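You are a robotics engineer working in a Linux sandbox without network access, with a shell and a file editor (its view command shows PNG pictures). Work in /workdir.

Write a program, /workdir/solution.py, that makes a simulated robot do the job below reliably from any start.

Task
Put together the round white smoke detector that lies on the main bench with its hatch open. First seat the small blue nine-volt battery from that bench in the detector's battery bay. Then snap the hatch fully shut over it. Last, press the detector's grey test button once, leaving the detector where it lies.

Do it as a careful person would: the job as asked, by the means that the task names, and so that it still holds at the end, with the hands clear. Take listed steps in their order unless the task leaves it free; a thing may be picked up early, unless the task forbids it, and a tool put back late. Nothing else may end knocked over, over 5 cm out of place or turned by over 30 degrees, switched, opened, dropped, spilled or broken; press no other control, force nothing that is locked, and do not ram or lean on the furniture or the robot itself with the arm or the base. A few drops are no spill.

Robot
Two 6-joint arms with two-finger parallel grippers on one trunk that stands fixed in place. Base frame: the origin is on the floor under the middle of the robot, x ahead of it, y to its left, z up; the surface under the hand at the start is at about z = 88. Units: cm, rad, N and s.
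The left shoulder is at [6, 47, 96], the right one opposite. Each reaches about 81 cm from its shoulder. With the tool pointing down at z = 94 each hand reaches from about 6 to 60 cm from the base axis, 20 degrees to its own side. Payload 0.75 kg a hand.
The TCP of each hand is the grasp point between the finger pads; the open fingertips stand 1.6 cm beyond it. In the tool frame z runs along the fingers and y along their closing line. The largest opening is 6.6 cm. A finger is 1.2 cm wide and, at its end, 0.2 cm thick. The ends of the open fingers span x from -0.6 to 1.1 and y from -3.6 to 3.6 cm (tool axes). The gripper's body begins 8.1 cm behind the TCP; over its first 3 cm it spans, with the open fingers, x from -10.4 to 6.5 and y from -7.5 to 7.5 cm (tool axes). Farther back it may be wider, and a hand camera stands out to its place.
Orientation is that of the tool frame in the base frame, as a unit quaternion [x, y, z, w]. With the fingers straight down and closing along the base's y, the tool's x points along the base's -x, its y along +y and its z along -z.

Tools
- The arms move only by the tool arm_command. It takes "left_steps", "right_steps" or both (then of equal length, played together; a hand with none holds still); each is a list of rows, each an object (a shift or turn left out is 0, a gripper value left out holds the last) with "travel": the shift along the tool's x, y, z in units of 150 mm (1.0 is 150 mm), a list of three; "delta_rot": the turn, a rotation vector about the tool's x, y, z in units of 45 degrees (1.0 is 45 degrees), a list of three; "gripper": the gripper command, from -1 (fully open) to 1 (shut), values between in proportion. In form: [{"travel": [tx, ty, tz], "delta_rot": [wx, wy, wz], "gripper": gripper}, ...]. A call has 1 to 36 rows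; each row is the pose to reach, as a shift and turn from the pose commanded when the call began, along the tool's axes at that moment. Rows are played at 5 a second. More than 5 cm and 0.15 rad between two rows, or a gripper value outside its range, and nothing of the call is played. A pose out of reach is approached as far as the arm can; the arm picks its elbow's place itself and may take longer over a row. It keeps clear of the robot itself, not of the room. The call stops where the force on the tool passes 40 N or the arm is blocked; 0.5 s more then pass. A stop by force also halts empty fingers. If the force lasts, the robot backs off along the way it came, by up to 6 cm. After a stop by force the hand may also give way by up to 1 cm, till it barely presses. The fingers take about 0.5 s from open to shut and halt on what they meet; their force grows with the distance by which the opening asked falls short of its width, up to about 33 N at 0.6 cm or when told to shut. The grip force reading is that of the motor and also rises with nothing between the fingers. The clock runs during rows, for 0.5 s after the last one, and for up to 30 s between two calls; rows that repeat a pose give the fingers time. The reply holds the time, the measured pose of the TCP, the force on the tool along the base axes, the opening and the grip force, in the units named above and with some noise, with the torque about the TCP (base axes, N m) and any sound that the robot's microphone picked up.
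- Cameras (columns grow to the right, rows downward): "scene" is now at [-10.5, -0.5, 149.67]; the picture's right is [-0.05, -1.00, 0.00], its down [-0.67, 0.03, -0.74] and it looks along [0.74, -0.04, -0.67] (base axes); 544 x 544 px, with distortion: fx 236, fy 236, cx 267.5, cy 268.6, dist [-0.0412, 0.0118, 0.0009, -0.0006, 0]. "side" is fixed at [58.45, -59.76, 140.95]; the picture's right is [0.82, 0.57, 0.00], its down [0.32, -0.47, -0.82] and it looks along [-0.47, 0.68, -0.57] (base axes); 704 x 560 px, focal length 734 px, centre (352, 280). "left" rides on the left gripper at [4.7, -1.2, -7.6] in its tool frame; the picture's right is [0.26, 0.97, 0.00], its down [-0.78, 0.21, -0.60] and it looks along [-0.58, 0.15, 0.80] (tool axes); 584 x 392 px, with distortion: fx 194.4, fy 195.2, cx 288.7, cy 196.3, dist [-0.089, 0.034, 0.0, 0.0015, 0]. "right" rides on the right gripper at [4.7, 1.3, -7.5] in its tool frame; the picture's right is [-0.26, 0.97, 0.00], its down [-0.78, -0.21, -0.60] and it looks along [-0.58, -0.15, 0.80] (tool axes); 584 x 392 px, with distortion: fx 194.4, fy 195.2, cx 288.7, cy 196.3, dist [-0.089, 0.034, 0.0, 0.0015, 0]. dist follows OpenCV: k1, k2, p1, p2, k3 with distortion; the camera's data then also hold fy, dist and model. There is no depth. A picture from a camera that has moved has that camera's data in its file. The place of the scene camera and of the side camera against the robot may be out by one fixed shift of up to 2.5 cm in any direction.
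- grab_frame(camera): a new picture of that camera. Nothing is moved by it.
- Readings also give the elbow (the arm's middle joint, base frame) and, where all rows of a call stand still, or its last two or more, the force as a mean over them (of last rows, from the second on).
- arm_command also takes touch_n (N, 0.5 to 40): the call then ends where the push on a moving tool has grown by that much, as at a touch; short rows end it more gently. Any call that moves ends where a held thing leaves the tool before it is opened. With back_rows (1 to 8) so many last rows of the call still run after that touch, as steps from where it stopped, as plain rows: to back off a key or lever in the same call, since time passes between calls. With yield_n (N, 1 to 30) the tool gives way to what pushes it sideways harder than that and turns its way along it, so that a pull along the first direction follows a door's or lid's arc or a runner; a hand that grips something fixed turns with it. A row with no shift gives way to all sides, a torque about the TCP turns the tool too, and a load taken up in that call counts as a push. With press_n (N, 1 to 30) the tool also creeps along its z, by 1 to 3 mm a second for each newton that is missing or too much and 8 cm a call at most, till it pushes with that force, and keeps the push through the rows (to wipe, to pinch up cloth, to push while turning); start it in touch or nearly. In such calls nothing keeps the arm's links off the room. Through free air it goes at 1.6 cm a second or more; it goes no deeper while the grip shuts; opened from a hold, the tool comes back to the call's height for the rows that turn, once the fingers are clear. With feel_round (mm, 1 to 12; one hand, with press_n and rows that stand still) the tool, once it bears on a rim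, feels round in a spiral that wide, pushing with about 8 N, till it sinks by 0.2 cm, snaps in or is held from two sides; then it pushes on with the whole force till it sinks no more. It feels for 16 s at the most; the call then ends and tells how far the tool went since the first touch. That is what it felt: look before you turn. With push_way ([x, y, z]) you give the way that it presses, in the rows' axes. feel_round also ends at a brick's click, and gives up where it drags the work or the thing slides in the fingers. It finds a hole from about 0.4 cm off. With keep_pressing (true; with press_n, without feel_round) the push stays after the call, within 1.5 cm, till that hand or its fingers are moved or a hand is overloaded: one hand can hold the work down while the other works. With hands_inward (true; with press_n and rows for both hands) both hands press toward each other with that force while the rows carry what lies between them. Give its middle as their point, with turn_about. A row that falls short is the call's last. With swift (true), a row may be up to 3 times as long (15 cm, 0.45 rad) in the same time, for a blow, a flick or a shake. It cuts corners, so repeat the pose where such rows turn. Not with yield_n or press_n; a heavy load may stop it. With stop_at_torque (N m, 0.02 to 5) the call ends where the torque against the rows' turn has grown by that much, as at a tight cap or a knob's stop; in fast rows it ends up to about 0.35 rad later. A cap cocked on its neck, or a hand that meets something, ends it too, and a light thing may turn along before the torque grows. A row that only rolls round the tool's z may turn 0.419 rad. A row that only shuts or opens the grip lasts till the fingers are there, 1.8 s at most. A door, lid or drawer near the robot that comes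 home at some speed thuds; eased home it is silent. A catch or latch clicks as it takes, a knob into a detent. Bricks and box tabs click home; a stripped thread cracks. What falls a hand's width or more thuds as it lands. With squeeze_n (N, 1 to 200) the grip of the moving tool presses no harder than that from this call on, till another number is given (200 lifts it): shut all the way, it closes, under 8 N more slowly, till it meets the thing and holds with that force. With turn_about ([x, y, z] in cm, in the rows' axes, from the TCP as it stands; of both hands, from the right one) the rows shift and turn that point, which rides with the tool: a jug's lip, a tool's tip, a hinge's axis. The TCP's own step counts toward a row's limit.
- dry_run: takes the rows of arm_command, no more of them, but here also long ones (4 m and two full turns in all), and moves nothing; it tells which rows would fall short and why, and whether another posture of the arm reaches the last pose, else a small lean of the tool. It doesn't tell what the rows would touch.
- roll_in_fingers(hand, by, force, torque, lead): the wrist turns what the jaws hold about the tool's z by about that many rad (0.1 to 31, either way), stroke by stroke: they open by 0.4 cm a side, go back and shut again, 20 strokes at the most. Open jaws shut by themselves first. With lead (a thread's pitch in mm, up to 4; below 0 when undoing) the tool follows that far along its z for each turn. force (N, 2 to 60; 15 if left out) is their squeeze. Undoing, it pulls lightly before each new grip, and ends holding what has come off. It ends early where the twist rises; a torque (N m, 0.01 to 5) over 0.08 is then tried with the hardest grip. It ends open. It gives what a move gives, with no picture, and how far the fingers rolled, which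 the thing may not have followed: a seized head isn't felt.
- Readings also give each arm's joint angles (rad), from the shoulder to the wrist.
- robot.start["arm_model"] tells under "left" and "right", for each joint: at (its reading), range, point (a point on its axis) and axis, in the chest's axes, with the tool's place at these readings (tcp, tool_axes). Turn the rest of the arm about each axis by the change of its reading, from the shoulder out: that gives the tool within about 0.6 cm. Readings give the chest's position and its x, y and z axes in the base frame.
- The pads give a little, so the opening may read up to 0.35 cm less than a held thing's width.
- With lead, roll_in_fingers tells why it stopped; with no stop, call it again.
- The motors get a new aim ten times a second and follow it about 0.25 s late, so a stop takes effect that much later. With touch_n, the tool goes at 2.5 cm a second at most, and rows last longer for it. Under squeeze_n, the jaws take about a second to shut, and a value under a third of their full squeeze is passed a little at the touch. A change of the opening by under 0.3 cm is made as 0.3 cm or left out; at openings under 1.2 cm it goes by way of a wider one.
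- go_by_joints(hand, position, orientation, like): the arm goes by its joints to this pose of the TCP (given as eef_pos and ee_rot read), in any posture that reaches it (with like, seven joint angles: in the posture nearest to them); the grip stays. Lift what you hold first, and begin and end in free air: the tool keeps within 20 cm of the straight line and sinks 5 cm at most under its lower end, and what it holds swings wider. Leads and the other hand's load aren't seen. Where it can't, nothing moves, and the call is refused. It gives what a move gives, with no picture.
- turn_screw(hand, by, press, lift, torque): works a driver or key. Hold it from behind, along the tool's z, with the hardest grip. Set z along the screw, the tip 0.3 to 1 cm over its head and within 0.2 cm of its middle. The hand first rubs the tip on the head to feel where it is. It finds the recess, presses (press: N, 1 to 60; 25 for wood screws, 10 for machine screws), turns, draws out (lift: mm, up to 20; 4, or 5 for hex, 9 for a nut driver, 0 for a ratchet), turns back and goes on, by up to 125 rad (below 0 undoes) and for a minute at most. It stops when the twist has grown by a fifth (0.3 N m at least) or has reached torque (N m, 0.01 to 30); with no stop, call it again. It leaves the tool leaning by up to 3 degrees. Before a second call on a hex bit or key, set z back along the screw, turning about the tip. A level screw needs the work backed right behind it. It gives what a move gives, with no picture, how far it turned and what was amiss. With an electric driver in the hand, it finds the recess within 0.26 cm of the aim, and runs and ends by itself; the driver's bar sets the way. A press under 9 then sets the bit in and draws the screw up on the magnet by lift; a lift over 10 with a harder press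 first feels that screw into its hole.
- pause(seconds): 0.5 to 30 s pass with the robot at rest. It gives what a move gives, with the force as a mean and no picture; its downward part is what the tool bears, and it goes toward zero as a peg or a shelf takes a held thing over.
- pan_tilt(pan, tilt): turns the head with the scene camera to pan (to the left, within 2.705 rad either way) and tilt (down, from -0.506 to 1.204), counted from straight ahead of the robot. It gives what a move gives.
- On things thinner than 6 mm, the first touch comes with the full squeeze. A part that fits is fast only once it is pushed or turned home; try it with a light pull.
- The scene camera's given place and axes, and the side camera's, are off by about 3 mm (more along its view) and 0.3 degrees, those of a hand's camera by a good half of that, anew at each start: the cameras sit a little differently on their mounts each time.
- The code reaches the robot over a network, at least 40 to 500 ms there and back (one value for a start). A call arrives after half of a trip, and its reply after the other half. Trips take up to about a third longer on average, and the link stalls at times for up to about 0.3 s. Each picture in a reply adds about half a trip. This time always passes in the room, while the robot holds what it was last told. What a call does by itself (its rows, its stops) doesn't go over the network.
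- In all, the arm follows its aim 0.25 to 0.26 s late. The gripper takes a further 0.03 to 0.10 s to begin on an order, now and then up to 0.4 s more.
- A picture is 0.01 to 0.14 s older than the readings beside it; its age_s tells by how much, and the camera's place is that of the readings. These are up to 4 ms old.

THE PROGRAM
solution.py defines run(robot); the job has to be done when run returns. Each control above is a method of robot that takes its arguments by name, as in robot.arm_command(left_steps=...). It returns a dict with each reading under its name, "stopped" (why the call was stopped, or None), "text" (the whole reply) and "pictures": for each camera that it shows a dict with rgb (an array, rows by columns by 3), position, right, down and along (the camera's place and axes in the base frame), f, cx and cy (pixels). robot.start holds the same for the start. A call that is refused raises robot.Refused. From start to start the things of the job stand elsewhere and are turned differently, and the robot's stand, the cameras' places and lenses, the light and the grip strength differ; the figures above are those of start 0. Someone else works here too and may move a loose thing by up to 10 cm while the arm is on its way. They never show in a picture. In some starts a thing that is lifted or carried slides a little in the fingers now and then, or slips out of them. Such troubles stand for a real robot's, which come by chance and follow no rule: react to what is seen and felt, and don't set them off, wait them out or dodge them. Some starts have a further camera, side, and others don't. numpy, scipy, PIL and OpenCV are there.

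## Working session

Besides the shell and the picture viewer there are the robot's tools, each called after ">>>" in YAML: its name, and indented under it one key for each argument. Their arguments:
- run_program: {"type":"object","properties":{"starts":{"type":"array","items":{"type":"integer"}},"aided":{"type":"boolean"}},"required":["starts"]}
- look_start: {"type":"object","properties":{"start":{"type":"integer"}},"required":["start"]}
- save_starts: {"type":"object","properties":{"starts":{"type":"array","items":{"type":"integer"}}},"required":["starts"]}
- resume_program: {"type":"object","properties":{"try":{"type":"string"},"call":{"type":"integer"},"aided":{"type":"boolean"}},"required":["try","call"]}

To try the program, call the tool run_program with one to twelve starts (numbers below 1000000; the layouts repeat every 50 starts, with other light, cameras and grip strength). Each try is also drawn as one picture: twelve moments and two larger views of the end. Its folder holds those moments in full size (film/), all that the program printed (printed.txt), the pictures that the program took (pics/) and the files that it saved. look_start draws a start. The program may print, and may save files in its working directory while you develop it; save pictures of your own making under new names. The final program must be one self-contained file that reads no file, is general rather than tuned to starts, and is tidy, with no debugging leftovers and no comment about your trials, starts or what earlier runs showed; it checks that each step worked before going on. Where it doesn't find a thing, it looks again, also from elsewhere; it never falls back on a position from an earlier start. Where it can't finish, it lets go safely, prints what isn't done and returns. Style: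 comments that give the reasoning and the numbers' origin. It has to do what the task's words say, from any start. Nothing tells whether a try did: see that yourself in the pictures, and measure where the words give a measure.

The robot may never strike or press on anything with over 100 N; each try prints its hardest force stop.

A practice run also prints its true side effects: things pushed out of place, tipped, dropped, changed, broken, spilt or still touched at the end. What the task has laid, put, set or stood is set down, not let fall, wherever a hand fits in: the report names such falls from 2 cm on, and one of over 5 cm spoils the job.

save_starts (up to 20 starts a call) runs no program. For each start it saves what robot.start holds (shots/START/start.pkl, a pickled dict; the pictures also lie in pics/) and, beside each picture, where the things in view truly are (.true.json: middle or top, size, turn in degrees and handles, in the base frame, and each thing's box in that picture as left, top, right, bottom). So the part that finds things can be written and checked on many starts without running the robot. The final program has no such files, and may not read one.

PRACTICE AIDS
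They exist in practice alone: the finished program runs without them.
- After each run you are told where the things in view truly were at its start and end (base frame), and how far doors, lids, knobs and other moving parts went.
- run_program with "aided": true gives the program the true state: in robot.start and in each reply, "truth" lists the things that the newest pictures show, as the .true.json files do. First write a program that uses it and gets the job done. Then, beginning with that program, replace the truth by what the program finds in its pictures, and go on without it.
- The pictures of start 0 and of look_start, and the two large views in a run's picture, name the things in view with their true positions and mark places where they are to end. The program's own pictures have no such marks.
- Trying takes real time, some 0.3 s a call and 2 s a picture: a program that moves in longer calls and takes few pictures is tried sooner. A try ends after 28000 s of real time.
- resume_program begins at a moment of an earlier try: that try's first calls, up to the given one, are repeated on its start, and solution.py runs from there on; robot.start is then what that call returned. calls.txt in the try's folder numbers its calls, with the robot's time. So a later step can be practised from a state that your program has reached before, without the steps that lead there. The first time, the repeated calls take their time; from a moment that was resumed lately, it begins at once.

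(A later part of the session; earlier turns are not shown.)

```bash
cd /workdir; ls; ls src dev runs; wc -l src/*; cat src/10_geometry.py src/20_vision.py
```

```text
dev
pics
runs
shots
solution.py
src
start0
dev:
TT.pkl
a.png
b.png
ba.py
base0.py
c.png
crops.py
geo.py
kin.py
lag.py
lib.py
logger.py
sheet.py
summ.py
t10.py
t11.py
t12.py
t8.py
v1.py
v2.py
v3.py
v4.py
v5.py
v6.py
v7.py

runs:
003_start14
004_start1
005_start2
005_start3
005_start7
006_start2
006_start7
007_start14
008_start14
009_start14
010_start14
011_start14
012_start14

src:
10_geometry.py
20_vision.py
25_shapes.py
27_search.py
30_arm.py
  113 src/10_geometry.py
  136 src/20_vision.py
  111 src/25_shapes.py
   78 src/27_search.py
  176 src/30_arm.py
  614 total
import cv2
import numpy as np
from scipy.spatial import ConvexHull
from scipy.spatial.transform import Rotation as Rot

inv = np.linalg.inv
norm = np.linalg.norm
UP = np.array([0.0, 0.0, 1.0])


class Trouble(Exception):
    """A step did not work out; the text says what was seen or felt."""


# ---------------------------------------------------------------------------
# Poses are 4 x 4 matrices, in cm.
# ---------------------------------------------------------------------------

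def pose(position=(0, 0, 0), rotvec=(0, 0, 0)):
    T = np.eye(4)
    T[:3, :3] = Rot.from_rotvec(rotvec).as_matrix()
    T[:3, 3] = position
    return T


def flat(x, y, z, yaw=0.0):
    """A level pose."""
    return pose((x, y, z), (0, 0, yaw))


def shifted(T, by):
    return pose(by) @ T


def apply(T, points):
    return np.asarray(points, float) @ T[:3, :3].T + T[:3, 3]


def rotvec_of(T):
    return Rot.from_matrix(T[:3, :3]).as_rotvec()


def yaw_of(T):
    return np.arctan2(T[1, 0], T[0, 0])


def lean_of(T):
    """Degrees between a pose's z and the vertical."""
    return np.degrees(np.arccos(np.clip(T[2, 2], -1, 1)))


def levelled(T, z):
    return flat(T[0, 3], T[1, 3], z, yaw_of(T))


def unit(v):
    return v / np.maximum(norm(v, axis=-1, keepdims=True), 1e-9)


def wrapped(angle):
    return (angle + np.pi) % (2 * np.pi) - np.pi



def circle(x, y, z, radius, count=24):
    angles = np.linspace(0, 2 * np.pi, count + 1)
    return np.column_stack([x + radius * np.cos(angles), y + radius * np.sin(angles), np.full(count + 1, z)])


def box(xs, ys, zs):
    return np.array([(x, y, z) for x in xs for y in ys for z in zs], float)


def rounded(xs, ys, zs, radius):
    """The corners of a box with rounded edges."""
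    core = box(*[(low + radius, high - radius) for low, high in (xs, ys, zs)])
    return (core[:, None] + radius * unit(box(*[(-1, 0, 1)] * 3))).reshape(-1, 3)


class Solid:
    """A convex body."""

    def __init__(self, corners, planes=None):
        self.corners = corners
        self.planes = np.unique(ConvexHull(corners).equations.round(6), axis=0) if planes is None else planes

    def moved(self, T):
        return Solid(apply(T, self.corners), self.planes @ inv(T))

    def distance(self, points):
        """How far points lie outside it, at the least."""
        return (points @ self.planes[:, :3].T + self.planes[:, 3]).max(-1)

    def outline(self, eye):
        """Its closed silhouette, anticlockwise as seen from eye."""
        rays = self.corners - eye
        along = unit(rays.mean(0))
        across = unit(np.cross(along, (0.6, 0.8, 0.01)))
        seen = rays @ np.column_stack([across, np.cross(across, along)]) / (rays @ along)[:, None]
        order = ConvexHull(seen).vertices
        return self.corners[np.r_[order, order[0]]]

    def hides(self, points, eye):
        """Which points lie behind it, by more than the 0.25 cm that its own edges may."""
        rays = points - eye
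        rate = rays @ self.planes[:, :3].T
        cut = -(self.planes @ np.r_[eye, 1]) / np.where(np.abs(rate) < 1e-9, 1e-9, rate)
        enter, leave = np.where(rate < 0, cut, 0).max(1), np.where(rate < 0, 1, cut).min(1)
        return enter < np.minimum(leave, 1 - 0.25 / norm(rays, axis=1))


def hidden(points, eye, solids):
    return np.any([np.zeros(len(points), bool)] + [solid.hides(points, eye) for solid in solids], axis=0)


# ---------------------------------------------------------------------------
# Seeing: the edges of a shape are laid over a picture and pulled onto the
# picture's edges. As the shape's size is known, that also gives its distance.
# ---------------------------------------------------------------------------

# Kinds of edge, as weights on four measures taken across it in log brightness: grey step,
# its size, step towards blue, and ridge. They are scaled so that a clear edge scores 1.
# 'Inside' is the left of an edge's direction, as the camera sees it.
DARK_INSIDE = (-12, 0, 0, 0)
BLACK_INSIDE = (-3, 0, 0, 0)
BLUE_INSIDE = (-2, 0, 5, 0)
WHITE_INSIDE = (0, 0, 20, 0)
ANY_EDGE = (0, 12, 0, 0)
DARK_LINE = (0, 0, 0, -16)
BRIGHT_LINE = (0, 0, 0, 12)


def edges(path, kind, width=0.0, step=0.3):
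    """Samples along a line of points: rows of place, direction, kind and line width."""
    path, rows = np.asarray(path, float), []
    for a, b in zip(path, path[1:]):
        count = round(norm(b - a) / step)
        rows += [np.r_[a + (b - a) * (i + 0.5) / count, unit(b - a), kind, width] for i in range(count)]
    return np.reshape(rows, (-1, 11))


def camera_pose(picture):
    axes = np.column_stack([picture['right'], picture['down'], picture['along']])
    return pose(picture['position'], Rot.from_matrix(axes).as_rotvec())


class View:
    """A picture taken from the pose T, with the solids known to stand in its way."""

    def __init__(self, picture, T, solids=()):
        self.T, self.eye, self.solids = T, T[:3, 3], list(solids)
        self.focal = np.array([picture['f'], picture.get('fy', picture['f'])])
        self.centre = np.array([picture['cx'], picture['cy']])
        self.dist = np.array(picture.get('dist', np.zeros(5)), float)
        self.size = np.array(picture['rgb'].shape[1::-1])
        # In log brightness, a shadow or a colour cast leaves the steps as they are.
        light = np.log(cv2.GaussianBlur(picture['rgb'].astype(np.float32), (0, 0), 0.6) + 20)
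        self.layers = np.dstack([light.mean(2), light[..., 2] - light[..., 0]])

    def pixels(self, points):
        local = (points - self.eye) @ self.T[:3, :3]
        x, y = np.moveaxis(np.clip(local[..., :2] / np.maximum(local[..., 2:], 0.1), -3, 3), -1, 0)
        k1, k2, p1, p2, k3 = self.dist
        r = x * x + y * y
        radial = 1 + r * (k1 + r * (k2 + r * k3))
        bent = np.stack([x * radial + 2 * p1 * x * y + p2 * (r + 2 * x * x),
                         y * radial + 2 * p2 * x * y + p1 * (r + 2 * y * y)], -1)
        return bent * self.focal + self.centre

    def on_plane(self, pixels, z):
        """Where the rays through these pixels meet the level z."""
        bent = ((pixels - self.centre) / self.focal).reshape(-1, 1, 2)
        rays = np.insert(cv2.undistortPoints(bent, np.eye(3), self.dist)[:, 0], 2, 1, axis=1) @ self.T[:3, :3].T
        return self.eye + rays * ((z - self.eye[2]) / np.minimum(rays[:, 2], -1e-3))[:, None]

    def shows(self, points):
        pixels = self.pixels(points)
        inside = ((pixels > 4) & (pixels < self.size - 5)).all(-1)
        return inside & ~hidden(points, self.eye, self.solids)

    def colours(self, pixels):
        """Greyness and blueness at a two-dimensional array of pixels."""
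        return cv2.remap(self.layers, pixels.astype(np.float32), None, cv2.INTER_LINEAR,
                         borderMode=cv2.BORDER_REPLICATE)

    def match(self, T, marks, reach):
        """For each mark: its normal in the picture, where its edge is, and how clear that is."""
        points, ways = apply(T, marks[:, :3]), marks[:, 3:6] @ T[:3, :3].T
        at = self.pixels(points)
        along = unit(self.pixels(points + 0.02 * ways) - at)
        normal = along[:, ::-1] * (1, -1)
        half = np.maximum(marks[:, 10] * self.focal[0] / norm(points - self.eye, axis=1), 1.3)
        offsets = np.arange(-reach - 0.5, reach + 0.6, 0.5)

        def profile(side):
            line = at[:, None] + normal[:, None] * (offsets + side * half[:, None])[..., None]
            return np.mean([self.colours(line + k * along[:, None]) for k in (-1, 0, 1)], axis=0)

        outside, middle, inside = profile(-1), profile(0), profile(1)
        step, ridge = inside - outside, middle - (inside + outside) / 2
        measures = np.stack([step[..., 0], np.abs(step[..., 0]), step[..., 1], ridge[..., 0]], -1)
        response = np.einsum('nsk,nk->ns', measures, marks[:, 6:10])
        before, here, after = response[:, :-2], response[:, 1:-1], response[:, 2:]
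        peak = (here > before) & (here >= after)
        # An edge farther off has to be much stronger than a near one to count.
        strength = np.maximum(here, 0) * peak
        best = np.argmax(np.log1p(strength) * (1 - 0.6 * (offsets[1:-1] / reach) ** 2), axis=1)
        pick = np.arange(len(marks)), best
        bend = np.minimum((before - 2 * here + after)[pick], -1e-6)
        offset = offsets[best + 1] + 0.25 * np.clip((before - after)[pick] / bend, -1, 1)
        return normal, at + normal * offset[:, None], np.tanh(strength[pick])

    def visible(self, shape, T):
        marks = shape(apply(inv(T), self.eye))
        return marks[self.shows(apply(T, marks[:, :3]))]

    def score(self, shape, T, reach=1.0, own=()):
        """The share of a shape's visible edges that the picture bears out."""
        marks = self.visible(shape, T)
        marks = marks[~hidden(marks[:, :3], apply(inv(T), self.eye), own)]
        return self.match(T, marks, reach)[2].sum() / max(len(marks), 30) if len(marks) else 0.0

    def fit(self, shape, T, spread, reaches, expected=None):
        """Pull a shape from the pose T onto the picture, looking so many pixels far in turn.

        spread says how far the pose may be from the expected one: in cm along, and in
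        degrees about, that pose's own axes.
        """
        expected = T if expected is None else expected
        stiffness = 1 / np.r_[spread[:3], np.radians(spread[3:])] ** 2
        nudges = [pose(d[:3], d[3:]) for d in 1e-4 * np.eye(6)]
        for reach in reaches:
            marks = self.visible(shape, T)
            if len(marks) < 12:
                break
            normal, found, clear = self.match(T, marks, reach)

            def misses(T):
                return ((self.pixels(apply(T, marks[:, :3])) - found) * normal).sum(1)

            J = np.column_stack([(misses(T @ nudge) - misses(T)) / 1e-4 for nudge in nudges])
            for tolerance in np.array([1.0, 0.5, 0.3, 0.3]) * reach:
                miss, off = misses(T), inv(expected) @ T
                # Neighbouring marks err together, so each counts as good to 1 px at best.
                weight = clear ** 2 / (1 + (miss / tolerance) ** 2) ** 2 / max(1.0, reach / 3) ** 2
                step = -np.linalg.solve(J.T * weight @ J + np.diag(stiffness),
                                        J.T * weight @ miss + stiffness * np.r_[off[:3, 3], rotvec_of(off)])
                T = T @ pose(step[:3], step[3:])
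        return T
```

```bash
cd /workdir; cat src/25_shapes.py src/27_search.py
```

```text
# ---------------------------------------------------------------------------
# The shapes, as measured in close-ups. Each is a function of the eye's place.
# ---------------------------------------------------------------------------

def finger_edges(gap):
    """The three straight edges that each fingertip shows its own camera; tool frame."""
    path = np.array([(1.51, 1.71, -1.9), (0.85, 0.03, 1.6), (-0.18, 0.03, 1.6), (-1.29, 0.33, -1.4)])
    path[:, 1] += gap / 2
    return np.vstack([edges((path * (1, side, 1))[::side], BLACK_INSIDE, step=0.15) for side in (1, -1)])


def finger_solids(gap):
    """Both fingers with 0.1 cm to spare; tool frame."""
    corners = np.array([(0.95, -0.07, 1.7), (0.95, 0.2, 1.7), (-0.3, -0.07, 1.7), (2.9, 0.3, -5.5),
                        (2.9, 2.6, -5.5), (2.2, 3.0, -5.5), (-3.6, 0.8, -7.1), (-3.6, 3.4, -7.1)])
    corners[:, 1] += gap / 2
    return [Solid(corners * (1, side, 1)) for side in (1, -1)]


# The battery: origin in its middle, x towards the studs, z through the label.
BATTERY = np.array([4.85, 2.6, 1.7])
BATTERY_BODY = Solid(rounded((-2.43, 2.2), (-1.3, 1.3), (-0.85, 0.85), 0.17))
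BATTERY_BOX = Solid(box((-2.5, 2.5), (-1.4, 1.4), (-0.9, 0.9)))


def battery_label():
    """The middle lines of the label's strokes: '9 V' over 'ALKALINE'."""
    top, base = -0.37, -0.89
    thin = [[(x + side * 0.235, base - 0.04), (x + side * 0.05, top - 0.04)]
            for x in (-1.89, -0.28) for side in (-1, 1)]
    thin += [[(x, top), (x, base), (x + 0.34, base)] for x in (-1.49, 0.1)]
    thin += [[(x, top), (x, base)] for x in (-1.03, 0.59)]
    thin += [[(0.82, base), (0.82, top), (1.21, base), (1.21, top)],
             [(1.83, top), (1.44, top), (1.44, base), (1.83, base)]]
    bold = [circle(-0.93, 0.68, 0, 0.29, 10)[:, :2],
            [(-0.6, 0.49), (-0.65, 0.18), (-0.85, -0.02), (-1.13, 0.01)],
            [(0.15, 0.98), (0.44, 0.1)], [(0.65, 0.1), (0.93, 0.98)]]
    return np.vstack([edges(np.insert(np.array(stroke), 2, 0.86, axis=1), BRIGHT_LINE, width, 0.15)
                      for strokes, width in ((thin, 0.08), (bold, 0.14)) for stroke in strokes])


LABEL = battery_label()


def battery_outline(eye):
    return edges(BATTERY_BODY.outline(eye), BLUE_INSIDE, step=0.15)


def battery_edges(eye):
    return np.vstack([battery_outline(eye), LABEL])


# The detector: origin under its middle, x towards the contact springs, y towards the button.
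RADIUS = 7.0
RIM = 3.6                                        # height of the bay's walls
BAY_X, BAY_Y = (-2.46, 3.29), (-3.5, -0.5)
SEAT = flat(-0.03, -2.0, 2.05)                   # the seated battery
HINGE = np.array([0.0, 0.3, 3.7])
HATCH_OPEN = 105.0
BUTTON = np.array([-1.0, 3.0, 4.7])              # middle of its top

DISC = Solid(np.vstack([circle(0, 0, z, RADIUS, 32)[1:] for z in (0.3, 1.2)]))
HOUSING = Solid(rounded((-4.4, 4.4), (0.5, 4.8), (0, 4.2), 0.6))
VENT = Solid(box((-3.7, 3.7), (4.85, 5.25), (3.3, 3.75)))
WALLS = [Solid(box(xs, ys, (1.2, RIM))) for xs, ys in (
    ((-4.12, BAY_X[0]), (-4.92, 0.3)), ((BAY_X[1], 4.12), (-4.92, 0.3)),
    (BAY_X, (-4.92, BAY_Y[0])), (BAY_X, (BAY_Y[1], 0.3)))]
# The hatch, seen from its hinge when shut.
PLATE = Solid(box((-4.16, 4.16), (-5.35, -0.08), (-0.17, 0.1)))
TAB = Solid(box((-1.47, 1.47), (-6.98, -5.2), (0.0, 0.3)))

BAY_MARKS = np.vstack(
    [edges(box(BAY_X, BAY_Y, [RIM])[[0, 2, 3, 1, 0]], DARK_INSIDE, step=0.2)]
    + [edges(box(xs, ys, [RIM]), DARK_LINE, 0.08, 0.2) for xs, ys in (      # seams between the walls
        ([-3.28], (-4.8, 0.1)), ([3.27], (-4.8, -3.6)), ([3.27], (-0.4, 0.1)),
        ((-3.2, -2.55), [-3.47]), ((-3.2, -2.55), [-0.5]))])
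BUTTON_MARKS = edges(circle(*BUTTON[:2], 4.57, 1.13, 16), DARK_INSIDE, step=0.4)


def hatch_pose(angle):
    return pose(HINGE, (-np.radians(angle), 0, 0))


def disc_edges(eye):
    return edges(DISC.outline(eye), WHITE_INSIDE, step=0.5)


class Detector:
    """The detector's shape with its hatch at an angle."""

    def __init__(self, angle):
        self.angle = angle
        self.hatch = [part.moved(hatch_pose(angle)) for part in (PLATE, TAB)]
        self.solids = [HOUSING] + WALLS + self.hatch

    def unhidden(self, marks, eye):
        marks = np.vstack(marks)
        return marks[~hidden(marks[:, :3], eye, self.solids)]

    def hatch_edges(self, eye):
        return self.unhidden([edges(part.outline(eye), ANY_EDGE, step=0.4) for part in self.hatch], eye)

    def inner_edges(self, eye):
        """The edges that tell how it is turned."""
        marks = [BUTTON_MARKS, edges(VENT.outline(eye), BLACK_INSIDE), self.hatch_edges(eye)]
        return self.unhidden(marks + [BAY_MARKS] * (self.angle > 45), eye)

    def edges(self, eye):
        return self.unhidden([disc_edges(eye), self.inner_edges(eye)], eye)


# ---------------------------------------------------------------------------
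# Finding the things in a picture
# ---------------------------------------------------------------------------

BENCH = 88.0
CELL = 0.5


def bench_map(view, z):
    """The arms' part of the bench, seen from above: each cell's place and colours."""
    x, y = np.meshgrid(np.arange(5, 80, CELL), np.arange(-70, 70, CELL))
    places = np.dstack([x, y, np.full_like(x, z)])
    colours = view.colours(view.pixels(places))
    colours[~view.shows(places.reshape(-1, 3)).reshape(x.shape)] = np.nan
    return places, colours


def spot_discs(view):
    """Poses, best first, where the inside of a 14 cm circle is whiter than the wood round it."""
    places, colours = bench_map(view, BENCH + 0.7)
    # The arms and the robot's stand are far darker than wood or white, and say nothing.
    blue = np.where(colours[..., 0] > np.nanpercentile(colours[..., 0], 90) - 0.7, colours[..., 1], np.nan)
    votes = np.zeros(blue.shape, np.float32)
    for way in circle(0, 0, 0, 1, 32)[1:, 1::-1]:
        inner, outer = (np.roll(blue, -np.rint(way * radius / CELL).astype(int), (0, 1))
                        for radius in (RADIUS - 1.0, RADIUS + 1.2))
        votes += np.nan_to_num(np.tanh((inner - outer) / 0.07)) / 32
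    votes = cv2.GaussianBlur(votes, (0, 0), 1.0)
    peaks = (votes == cv2.dilate(votes, np.ones((15, 15)))) & (votes > 0.33)
    # The corner of a white board gets votes too, but has no round edge.
    discs = [view.fit(disc_edges, pose(place - 0.7 * UP), (1.5, 1.5, 0.7, 1.5, 1.5, 0.1), (5, 3, 2))
             for place in places[peaks][np.argsort(-votes[peaks])][:10]]
    scored = sorted(((view.score(disc_edges, T), T) for T in discs), key=lambda item: -item[0])
    return [T for score, T in scored if score > 0.45]


def follow_detector(view, shape, guess):
    """The detector's pose near a guess, or None."""
    for reaches in ((4, 2, 2), (12, 8, 4, 2, 2)):
        T = view.fit(shape.edges, guess, (1, 1, 1, 2, 2, 3), reaches)
        if min(view.score(disc_edges, T, 1.5, shape.solids), view.score(shape.inner_edges, T, 1.5)) > 0.55:
            return T
    return None


def find_detector(view, shape):
    """The detector's pose, wherever and however it lies in the picture, or None."""
    for disc in spot_discs(view)[:2]:
        turns = [disc @ flat(0, 0, 0, yaw) for yaw in np.radians(np.arange(0, 360, 5))]
        turns.sort(key=lambda T: -view.score(shape.inner_edges, T, 2.0))
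        fits = [T for T in (follow_detector(view, shape, T) for T in turns[:4]) if T is not None]
        if fits:
            return max(fits, key=lambda T: view.score(shape.inner_edges, T))
    return None


def spot_batteries(view, z):
    """Level poses, bluest first, of blue patches that have about the battery's size at height z."""
    _, colours = bench_map(view, BENCH)
    wood = np.nanmedian(colours[colours[..., 0] > np.nanpercentile(colours[..., 0], 50)][:, 1])
    blue = view.layers[..., 1] - wood
    found = []
    # Glare can bleach the label till only its border is blue, hence the lower levels.
    for level in (0.45, 0.3, 0.18):
        mask = cv2.morphologyEx((blue > level).astype(np.uint8), cv2.MORPH_CLOSE, np.ones((3, 3)))
        for contour in cv2.findContours(mask, cv2.RETR_LIST, cv2.CHAIN_APPROX_NONE)[0]:
            if len(contour) < 12 or cv2.contourArea(contour, True) > 0:
                continue
            border = view.on_plane(contour[:, 0].astype(float), z)
            (x, y), sides, angle = cv2.minAreaRect(border[:, :2].astype(np.float32))
            if 1.3 < min(sides) < 6 and 3 < max(sides) < 9 and 5 < x < 80 and abs(y) < 70:
                T = flat(x, y, z, np.radians(angle + 90 * (sides[1] > sides[0])))
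                if all(norm(T[:2, 3] - other[:2, 3]) > 0.6 for _, other in found):
                    left, top, width, height = cv2.boundingRect(contour)
                    found.append((np.percentile(blue[top:top + height, left:left + width], 90), T))
    return [T for _, T in sorted(found, key=lambda item: -item[0])]
```

```bash
cd /workdir; cat src/30_arm.py dev/lib.py dev/logger.py
```

```text
# ---------------------------------------------------------------------------
# The arms
# ---------------------------------------------------------------------------

OPEN = 6.6                            # largest finger opening
TIP = np.array([0.3, 0.0, 1.6])       # middle of the fingertips' end edges, tool frame
JOINTS = [0, 1, 3, 4, 5, 6]           # the third of the seven readings is no joint
WRIST = 20.0                          # from the TCP back to the wrist's centre

# Friction makes a joint stand still till its command is this far ahead (rad), and the
# servos yield this much to a torque (rad per N m); both from sweeps of each joint.
PLAY = np.array([2.0, 17.0, 7.0, 2.0, 4.0, 2.5]) * 1e-3
YIELD = np.array([4.0, 6.7, 3.2, 0.0, 7.0, 0.0]) * 1e-3
IDLE_TORQUE = np.array([0.0, 0.73, 0.0, 0.0, 0.0, 0.0])


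def pointing(tip, yaw, tilt=0.0, roll=0.0):
    """The tool's pose with its fingertips at tip and its x (the camera's side) towards yaw.

    With tilt the fingers lean towards that side, which lengthens the reach that way
    and brings the camera over the fingertips; roll leans them across it.
    """
    T = flat(*tip, yaw) @ pose(rotvec=(np.pi, 0, 0))
    return T @ pose(rotvec=(0, tilt, 0)) @ pose(rotvec=(roll, 0, 0)) @ pose(-TIP)


class Arm:
    """Kinematics and moves of one arm. Poses are 'as read' from the motors."""

    def __init__(self, link, name):
        self.link, self.name = link, name
        start = link.reading
        model = start['arm_model'][name]
        chest = np.eye(4)
        chest[:3, :3] = np.transpose(start['chest axes'])
        chest[:3, 3] = start['chest position']
        self.zero = np.array(model['at'])[JOINTS]
        self.limits = np.array(model['range'])[JOINTS].T
        self.points = apply(chest, np.array(model['point'])[JOINTS])
        self.axes = unit(np.array(model['axis'])[JOINTS] @ chest[:3, :3].T)
        self.tool = chest @ pose(model['tcp'], Rot.from_matrix(np.transpose(model['tool_axes'])).as_rotvec())
        self.shoulder = self.points[1]
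        self.length = norm(self.points[2] - self.shoulder) + norm(self.points[4] - self.points[2])
        self.lead = np.zeros(6)       # how far each joint's command is ahead of the joint

    def get(self, key):
        return self.link.reading[f'{self.name}_{key}']

    def pose(self):
        return pose(self.get('eef_pos'), Rot.from_quat(self.get('ee_rot')).as_rotvec())

    def joints(self):
        # The tool's pose is read more finely than the joint angles are.
        return self.solve(self.pose(), np.array(self.get('joint angles'))[JOINTS])

    def forward(self, q):
        """The tool's pose and the Jacobian at joint angles q."""
        T, axes, points = np.eye(4), [], []
        turns = Rot.from_rotvec(self.axes * (q - self.zero)[:, None]).as_matrix()
        for axis, point, R in zip(self.axes, self.points, turns):
            axes.append(T[:3, :3] @ axis)
            points.append(apply(T, point))
            link = np.eye(4)
            link[:3, :3], link[:3, 3] = R, point - R @ point
            T = T @ link
        T = T @ self.tool
        return T, np.vstack([np.cross(axes, T[:3, 3] - points).T, np.transpose(axes)])

    def solve(self, T, q):
        """Joint angles near q that bring the tool to T, or as near as they can."""
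        weight = np.array([1, 1, 1, WRIST, WRIST, WRIST])
        for _ in range(40):
            at, jacobian = self.forward(q)
            error = np.r_[T[:3, 3] - at[:3, 3], rotvec_of(T @ inv(at))] * weight
            if norm(error) < 2e-3:
                break
            A = jacobian * weight[:, None]
            step = np.linalg.solve(A.T @ A + 0.3 * np.eye(6), A.T @ error)
            q = q + step * min(1.0, 0.5 / np.abs(step).max())
            q[:5] = np.clip(q[:5], *self.limits[:, :5])
        return q

    def posture(self, T):
        """The elbow-up joint angles for T, with the wrist's roll inside its range."""
        q = self.solve(T, self.zero)
        q[5] = wrapped(q[5])
        return q

    def slack(self, T):
        """How many cm the arm could still stretch at T."""
        return self.length - norm(T[:3, 3] - WRIST * T[:3, 2] - self.shoulder)

    def feel_lead(self):
        """Each joint's lead from the force reading, which is that of the motors' torques."""
        T, jacobian = self.forward(self.joints())
        jacobian[:3] += np.cross(jacobian[3:].T, -WRIST * T[:3, 2]).T
        force = self.link.reading.get(f'{self.name}_mean force', self.get('ft_force'))
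        torque = jacobian.T @ np.r_[np.array(force) / 100, self.get('ft_torque')]
        return (IDLE_TORQUE - torque) * YIELD

    def line(self, target, speed):
        """Joint angles, row by row, along a straight line of the TCP to target."""
        here, q0 = self.pose(), self.joints()
        near = norm(rotvec_of(inv(here) @ target)) < 0.5
        q1 = self.solve(target, q0) if near else self.posture(target)
        q1[5] = np.clip(q1[5], *self.limits[:, 5])
        end = self.forward(q1)[0][:3, 3]
        # Five rows a second, of which none may turn by more than 0.15 rad.
        turn = abs((q1 - q0)[5]) + np.abs(q1 - q0)[[0, 3]].sum() + abs((q1 - q0)[[1, 2, 4]].sum())
        count = int(np.ceil(max(norm(end - here[:3, 3]) * 5 / speed, turn / 0.11, 1)))
        path = [q0]
        for s in np.arange(1, count + 1) / count:
            q = q0 + s * (q1 - q0)
            T = self.forward(q)[0]
            T[:3, 3] = here[:3, 3] + s * (end - here[:3, 3])
            path.append(self.solve(T, q))
        return path

    def follow(self, path, gap=None, **options):
        """Play a joint path, with each command leading its joint by the joint's play."""
        lead = self.lead.copy()
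        poses = [self.forward(path[0] + lead)[0]]
        for before, q in zip(path, path[1:]):
            lead = np.where(np.abs(q - before) > 5e-4, PLAY * np.sign(q - before), lead)
            last = poses[-1]
            step = inv(last) @ self.forward(q + lead)[0]
            # A row may take 5 cm and 0.15 rad at the most.
            parts = int(max(norm(step[:3, 3]) / 4.5, norm(rotvec_of(step)) / 0.14)) + 1
            poses += [last @ pose(step[:3, 3] * s, rotvec_of(step) * s)
                      for s in np.arange(1, parts + 1) / parts]
        self.lead[3:] = lead[3:]
        for first in range(0, len(poses) - 1, 34):
            origin = inv(poses[first])
            rows = [self.row(origin @ T, gap) for T in poses[first + 1:first + 35]]
            # Repeating the last row lets the arm arrive and gives a mean of the force.
            reply = self.send(rows + rows[-1:] * 2, **options)
            if reply['stopped']:
                break
        return reply

    def send(self, rows, **options):
        reply = self.link.call('arm_command', **{f'{self.name}_steps': rows}, **options)
        self.lead[:3] = self.feel_lead()[:3]
        return reply

    @staticmethod
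    def row(step, gap=None):
        row = {'travel': (step[:3, 3] / 15).tolist(),
               'delta_rot': (rotvec_of(step) / (np.pi / 4)).tolist()}
        if gap is not None:
            row['gripper'] = float(np.clip(1 - 2 * gap / OPEN, -1, 1))
        return row

    def move(self, target, speed=12.0, gap=None, **options):
        return self.follow(self.line(target, speed), gap, **options)

    def shift(self, by, speed=6.0, **options):
        return self.move(shifted(self.pose(), by), speed, **options)

    def grip(self, gap, **options):
        return self.send([self.row(np.eye(4), gap)] * 3, **options)


class Link:
    """The robot, with its latest readings."""

    def __init__(self, robot):
        self.robot, self.reading = robot, robot.start

    def call(self, name, **arguments):
        reply = getattr(self.robot, name)(**arguments)
        if 'clock' in reply:
            self.reading = reply
        return reply

import glob,pickle,json,sys,time
for _f in sorted(glob.glob('/workdir/src/*.py')): exec(compile(open(_f).read(),_f,'exec'))
np.set_printoptions(precision=2,suppress=True,linewidth=220)
def load(run):
    if not isinstance(run,str): run=glob.glob('/workdir/runs/%03d_*'%run)[0]
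    return pickle.load(open(f'{run}/log.pkl','rb'))
def shot(i): return pickle.load(open(f'/workdir/shots/{i}/start.pkl','rb'))
def truth(rep): return {x['name']:x for x in rep['truth']}
def shot_truth(i):
    out={}
    for f in glob.glob(f'/workdir/shots/{i}/pics/*.true.json'):
        d=json.load(open(f))
        for x in (d if isinstance(d,list) else d.get('things',d)): out[x['name']]=x
    return out
def toolpose(r,h): return pose(r[h+'_eef_pos'],Rot.from_quat(r[h+'_ee_rot']).as_rotvec())
def frames(run,cams=('left','right')):
    st,log=load(run); rd=st; tr=truth(st) if 'truth' in st else {}
    for i,(n,tag,k,rep) in enumerate(log):
        if 'clock' in rep: rd=rep
        if 'truth' in rep: tr={**tr,**truth(rep)}
        for c,p in rep['pictures'].items():
            if c in cams: yield i,tag,c,p,rd,tr
def overlay(rgb,view,items,zoom=3,crop=None,size=None):
    """items: (T, marks)"""
    pts=np.vstack([view.pixels(apply(T,m[:,:3])) for T,m in items if len(m)] or [np.array([[290,190.]])])
    if crop is None:
        lo,hi=pts.min(0),pts.max(0); c=(lo+hi)/2; h=max(hi-lo)/2+12; crop=(c[0],c[1],h)
    cx,cy,h=crop; size=size or int(2*h*zoom); z=size/(2*h)
    M=np.array([[z,0,-(cx-h)*z],[0,z,-(cy-h)*z]])
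    im=cv2.warpAffine(rgb,M,(size,size),flags=cv2.INTER_CUBIC)
    for T,m in items:
        if not len(m): continue
        n,f,cl=view.match(T,m,1.5); at=view.pixels(apply(T,m[:,:3]))
        for a,c_ in zip(at,cl):
            p=np.round((M@np.r_[a,1])*16).astype(int)
            cv2.circle(im,tuple(p),20,(0,200,0) if c_>.4 else (255,0,0),-1,cv2.LINE_AA,4)
    return im
def label(im,t):
    im=np.ascontiguousarray(im).copy(); cv2.putText(im,t,(4,14),0,0.45,(255,0,255),1); return im
def sheet(ims,cols,out='/workdir/dev/a.png',w=None):
    w=w or ims[0].shape[1]; h=int(round(ims[0].shape[0]*w/ims[0].shape[1]))
    ims=[cv2.resize(i,(w,h),interpolation=cv2.INTER_AREA if i.shape[1]>w else cv2.INTER_CUBIC) for i in ims]
    while len(ims)%cols: ims.append(np.zeros_like(ims[0]))
    cv2.imwrite(out,np.vstack([np.hstack(ims[i:i+cols]) for i in range(0,len(ims),cols)])[:,:,::-1])
def rect(rgb,view,T,z,x0,x1,y0,y1,s):
    X,Y=np.meshgrid(np.arange(x0,x1,1/s),np.arange(y1,y0,-1/s))
    uv=view.pixels(apply(T,np.stack([X,Y,np.full_like(X,z)],-1))).astype(np.float32)
    return cv2.remap(rgb,uv,None,cv2.INTER_CUBIC)
_mounts={}
def mount(run,h):
    if (run,h) not in _mounts:
        best=(0,None)
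        for i,tag,c,p,rd,tr in list(frames(run,(h,)))[:12]:
            if rd[h+'_finger_gap']<4.4: continue
            M=inv(toolpose(rd,h))@camera_pose(p); v=View(p,M); sh=lambda e: finger_edges(rd[h+'_finger_gap'])
            T=v.fit(sh,np.eye(4),[.3,.3,.3,.2,.2,.2],(14,8,4,2,2)); sc=v.score(sh,T)
            if sc>best[0]: best=(sc,inv(T)@M)
        _mounts[run,h]=best[1]
    return _mounts[run,h]
def handview(run,h,p,rd,mrun=None):
    Tt=toolpose(rd,h)
    return View(p,Tt@mount(mrun or run,h),[s.moved(Tt) for s in finger_solids(rd[h+'_finger_gap'])])
def bat_truth(tr):
    b=tr['nine-volt battery']; return flat(*b['centre'],np.radians(b['yaw']))
def det_truth(tr):
    b=tr['smoke detector']; return flat(*b['centre'][:2],88,np.radians(b['yaw']))

import pickle
class Logged:
    def __init__(s, robot):
        s.r=robot; s.start=robot.start; s.Refused=robot.Refused; s.log=[]; s.tag=''
    def __getattr__(s,name):
        def f(**k):
            rep=getattr(s.r,name)(**k); s.log.append((name,s.tag,k,rep))
            extra={a:b for a,b in rep.items() if not a.startswith(('left_','right_','chest','head')) and a not in ('text','clock','truth','pictures','taken') and 'joints allow' not in a and b}
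            if extra: print('   #%d'%len(s.log),extra)
            return rep
        return f
    def save(s): pickle.dump((s.start,s.log),open('log.pkl','wb'))
def truth(rep): return {x['name']:x for x in rep['truth']}
np.set_printoptions(precision=2,suppress=True,linewidth=200)
```

```bash
cd /workdir; cat dev/t8.py; echo ------; cat dev/t10.py; echo ------; cat dev/t11.py; echo ------; cat dev/t12.py; echo -----; cat dev/sheet.py; echo ----; cat dev/v7.py
```

```text
def run(robot):
    rb=Logged(robot); L=Link(rb); A={h:Arm(L,h) for h in ('left','right')}; l,r=A['left'],A['right']; D=np.radians
    T=truth(robot.start)
    def pic(c,tag=''):
        rb.tag=tag; rep=L.call('grab_frame',camera=c); rb.tag=''; T.update(truth(rep))
        b=T['nine-volt battery']; d=T['smoke detector']
        print('#%d'%len(rb.log),tag,'bat',b['centre'],b['yaw'],b['tilt'],'det',d['centre'],d['yaw'],'hatch',T['battery hatch']['now'],'spr',T['battery contact springs']['now'],'tip',apply(l.pose(),TIP),'F',l.get('ft_force'),'gap',l.get('finger_gap'),r.get('finger_gap'))
        return np.array(b['centre']),D(b['yaw'])
    try:
        b=np.array(T['nine-volt battery']['centre']); y=D(T['nine-volt battery']['yaw']); det=np.array(T['smoke detector']['centre'])
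        l.move(pointing((26,30,106),np.pi))
        g=y if np.cos(y-np.pi)>-.3 else y+np.pi
        while True:
            g=y if np.cos(y-np.pi)>-.5 else y+np.pi
            r.move(pointing(b+[0,0,5],g),gap=5); b0=b
            r.move(pointing(b+[0,0,.1],g),4);  b,y=pic('right','at')
            if norm(b-b0)<.5: break
            r.shift([0,0,5])
        r.grip(0)
        r.shift([0,0,2])
        s=np.r_[det[:2]+[-8,-10],b[2]]; g2=g-y+D(-110)
        r.move(pointing(s+[0,0,2],g2))
        r.move(pointing(s+[0,0,-.1],g2),3); r.grip(4.5); r.shift([0,0,12]); b,y=pic('right','put')
        r.move(pointing((26,-32,106),np.pi))
        t=D(25); y+=np.pi/2
        l.move(pointing(b+[0,0,12],y,t)); pic('left','high')
        l.move(pointing(b+[0,0,4],y,t)); pic('left','mid')
        l.move(pointing(b+[0,0,1.5],y,t),5); pic('left','low')
        l.move(pointing(b+[0,0,.2],y,t),3); pic('left','at'); pic('side')
        l.grip(0); pic('left','shut')
        l.shift([0,0,4.8]); b,y=pic('left','lifted')
        bay=np.array(T['detector battery bay']['top'])+[0,-.3,0]
        def to(p,tag,speed=4):
            b,y=pic('left',tag)
            l.move(flat(*p,D(-90))@inv(flat(*b,y))@l.pose(),speed)
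        to(bay+[-2.5,0,4.4],'a',8); to(bay+[-1,0,4.2],'b'); to(bay+[0,0,4],'c'); to(bay+[0,0,3.6],'d'); to(bay+[0,0,3.5],'e'); pic('side')
        to(bay+[0,0,3.1],'f'); to(bay+[0,0,2.8],'g'); to(bay+[0,0,2.5],'h');to(bay+[0,0,2.2],'h'); pic('left','i'); pic('side')
        l.grip(5.3); pic('left','released'); l.shift([0,0,3]); pic('left','up')
        l.grip(0); pic('left','shut')
    finally:
        rb.save()
------

def run(robot):
    print(list(robot.start.keys()))
    rb=Logged(robot); L=Link(rb); A={h:Arm(L,h) for h in ('left','right')}; l,r=A['left'],A['right']; D=np.radians
    l.grip(0)
    T=truth(robot.start)
    def pic(c,tag=''):
        rb.tag=tag
        if c: T.update(truth(L.call('grab_frame',camera=c)))
        else: T.update(truth(L.reading))
        rb.tag=''
        b=T['nine-volt battery']; d=T['smoke detector']
        print('#%d'%len(rb.log),tag,'bat',b['centre'],b['yaw'],b['tilt'],'det',d['centre'],d['yaw'],'hatch',T['battery hatch']['now'],'spr',T['battery contact springs']['now'],'tip',apply(l.pose(),TIP),'F',l.get('ft_force'),'gap',l.get('finger_gap'))
        return np.array(b['centre']),D(b['yaw'])
    try:
        off=np.array([-.1,-.5,.3])  # read minus true
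        t=D(20)
        p=np.array([38,8.4,92.8])+off
        l.move(pointing(p+[0,0,.7],0,t),4); pic('left','over')
        for i in range(11):
            l.move(pointing(p+[0,.06*i,-.22*i],0,t),3); pic('side' if i%3 else 'left','push')
        l.shift([-1,0,4]); l.grip(5); pic('left','after')
    finally:
        rb.save()
------

def run(robot):
    rb=Logged(robot); L=Link(rb); A={h:Arm(L,h) for h in ('left','right')}; l,r=A['left'],A['right']; D=np.radians
    l.grip(0)
    T=truth(robot.start)
    def pic(c,tag=''):
        rb.tag=tag
        if c: T.update(truth(L.call('grab_frame',camera=c)))
        else: T.update(truth(L.reading))
        rb.tag=''
        b=T['nine-volt battery']; d=T['smoke detector']
        print('#%d'%len(rb.log),tag,'bat',b['centre'],b['yaw'],b['tilt'],'det',d['centre'],d['yaw'],'hatch',T['battery hatch']['now'],'spr',T['battery contact springs']['now'],'tip',apply(l.pose(),TIP),'F',l.get('ft_force'),'gap',l.get('finger_gap'))
        return np.array(b['centre']),D(b['yaw'])
    try:
        off=np.array([-.1,-.3,.3])  # read minus true
        t=D(0); piv=np.array([40.2,10.1,91.7])+off
        l.move(pointing(piv+[-4,0,10],0,D(15))); pic('left','front')
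        l.move(pointing(piv+[4,0,9],0,t)); pic('left','above');pic('side')
        l.move(pointing(piv+[4,0,5.3],0,t),4); pic('left','behind');pic('side')
        for a in range(120,10,-10):
            rr=np.interp(a,[10,90,120],[4.8,5.5,6.2])
            l.move(pointing(piv+[-rr*np.cos(D(a)),0,rr*np.sin(D(a))],0,t),3); pic('side' if a%30 else 'left','a%d'%a)
        for i in range(10):
            l.move(pointing(piv+[-4.7,0,1.0-.25*i],0,t),3); pic('side' if i==9 else None,'press')
        l.shift([0,0,4]); l.grip(5); pic('left','after')
    finally:
        rb.save()
------

def run(robot):
    rb=Logged(robot); L=Link(rb); A={h:Arm(L,h) for h in ('left','right')}; l,r=A['left'],A['right']; D=np.radians
    l.grip(0)
    T=truth(robot.start)
    def pic(c,tag=''):
        rb.tag=tag
        if c: T.update(truth(L.call('grab_frame',camera=c)))
        else: T.update(truth(L.reading))
        rb.tag=''
        b=d=T['smoke detector']
        print('#%d'%len(rb.log),tag,'bat',b['centre'],b['yaw'],b['tilt'],'det',d['centre'],d['yaw'],'hatch',T['battery hatch']['now'],'btn',T['detector test button']['now'],'tip',apply(l.pose(),TIP),'F',l.get('ft_force'),'gap',l.get('finger_gap'))
        return np.array(b['centre']),D(b['yaw'])
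    try:
        off=np.array([-.1,-.3,.2])  # read minus true
        p=np.array([43,10.9,92.7])+off; t=D(10)
        l.move(pointing(p+[-3,0,7],0,D(25)),gap=6.6); pic('left','high')
        l.move(pointing(p+[0,0,2],0,t),gap=0); pic('left','above')
        l.move(pointing(p+[0,0,.6],0,t),3); pic('left','above')
        for i in range(7):
            l.move(pointing(p+[0,0,.3-.2*i],0,t),3); pic(None,'press')
        pic('left')
        l.shift([0,0,3]); pic('left','after'); L.call('pause',seconds=3)
    finally:
        rb.save()
-----
import sys, pickle, numpy as np, cv2
def load(run):
    return pickle.load(open(f'{run}/log.pkl','rb'))
def sheet(ims,cols,out,w=None):
    w=w or ims[0].shape[1]; h=int(round(ims[0].shape[0]*w/ims[0].shape[1]))
    ims=[cv2.resize(i,(w,h),interpolation=cv2.INTER_AREA if i.shape[1]>w else cv2.INTER_CUBIC) for i in ims]
    while len(ims)%cols: ims.append(np.zeros_like(ims[0]))
    cv2.imwrite(out,np.vstack([np.hstack(ims[i:i+cols]) for i in range(0,len(ims),cols)])[:,:,::-1])
def label(im,t):
    im=np.ascontiguousarray(im).copy(); cv2.putText(im,t,(4,14),0,0.45,(255,0,0),1); return im
if __name__=='__main__':
    run,cam,cols=sys.argv[1],sys.argv[2],int(sys.argv[3])
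    st,log=load(run)
    ims=[label(rep['pictures'][cam]['rgb'],f'{i} {tag}') for i,(n,tag,k,rep) in enumerate(log) if cam in rep['pictures']]
    if len(sys.argv)>5: ims=eval('ims['+sys.argv[5]+']')
    sheet(ims,cols,'dev/a.png',int(sys.argv[4]) if len(sys.argv)>4 else None)
----
exec(open('/workdir/dev/lib.py').read())
ims=[]
for i in range(40):
    s=shot(i); tr=shot_truth(i); p=s['pictures']['scene']; v=View(p,camera_pose(p))
    t=time.time(); d=spot_discs(v); t=time.time()-t
    D=np.array(tr['smoke detector']['centre'])
    print(i,'%.2f'%t,'disc',[(np.round(x[:2,3]-D[:2],1).tolist(),round(float(v.score(disc_edges,x)),2)) for x in d],end=' | ')
    for h in ('left','right'):
        p=s['pictures'][h]; Tt=toolpose(s,h); v=View(p,camera_pose(p),[f.moved(Tt) for f in finger_solids(6.6)])
        sh=Detector(105); vis=v.shows(apply(det_truth(tr),circle(0,0,1,5))).mean()
        t=time.time(); T=find_detector(v,sh); t=time.time()-t
        print(h[0],'%.1f %.1fs'%(vis,t),None if T is None else (np.round(np.r_[T[:2,3]-D[:2],T[2,3]-88,np.degrees(yaw_of(T))+90,v.score(sh.inner_edges,T,1.5)],1).tolist()),end=' ')
        if (T is None and vis>.6) or (T is not None and abs(np.degrees(yaw_of(T))+90)>6): ims.append(label(overlay(p['rgb'],v,[(T if T is not None else det_truth(tr),v.visible(sh.edges,T if T is not None else det_truth(tr)))],size=400),f'{i} {h} {T is not None}'))
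    print()
if ims: sheet(ims[:16],4)
```

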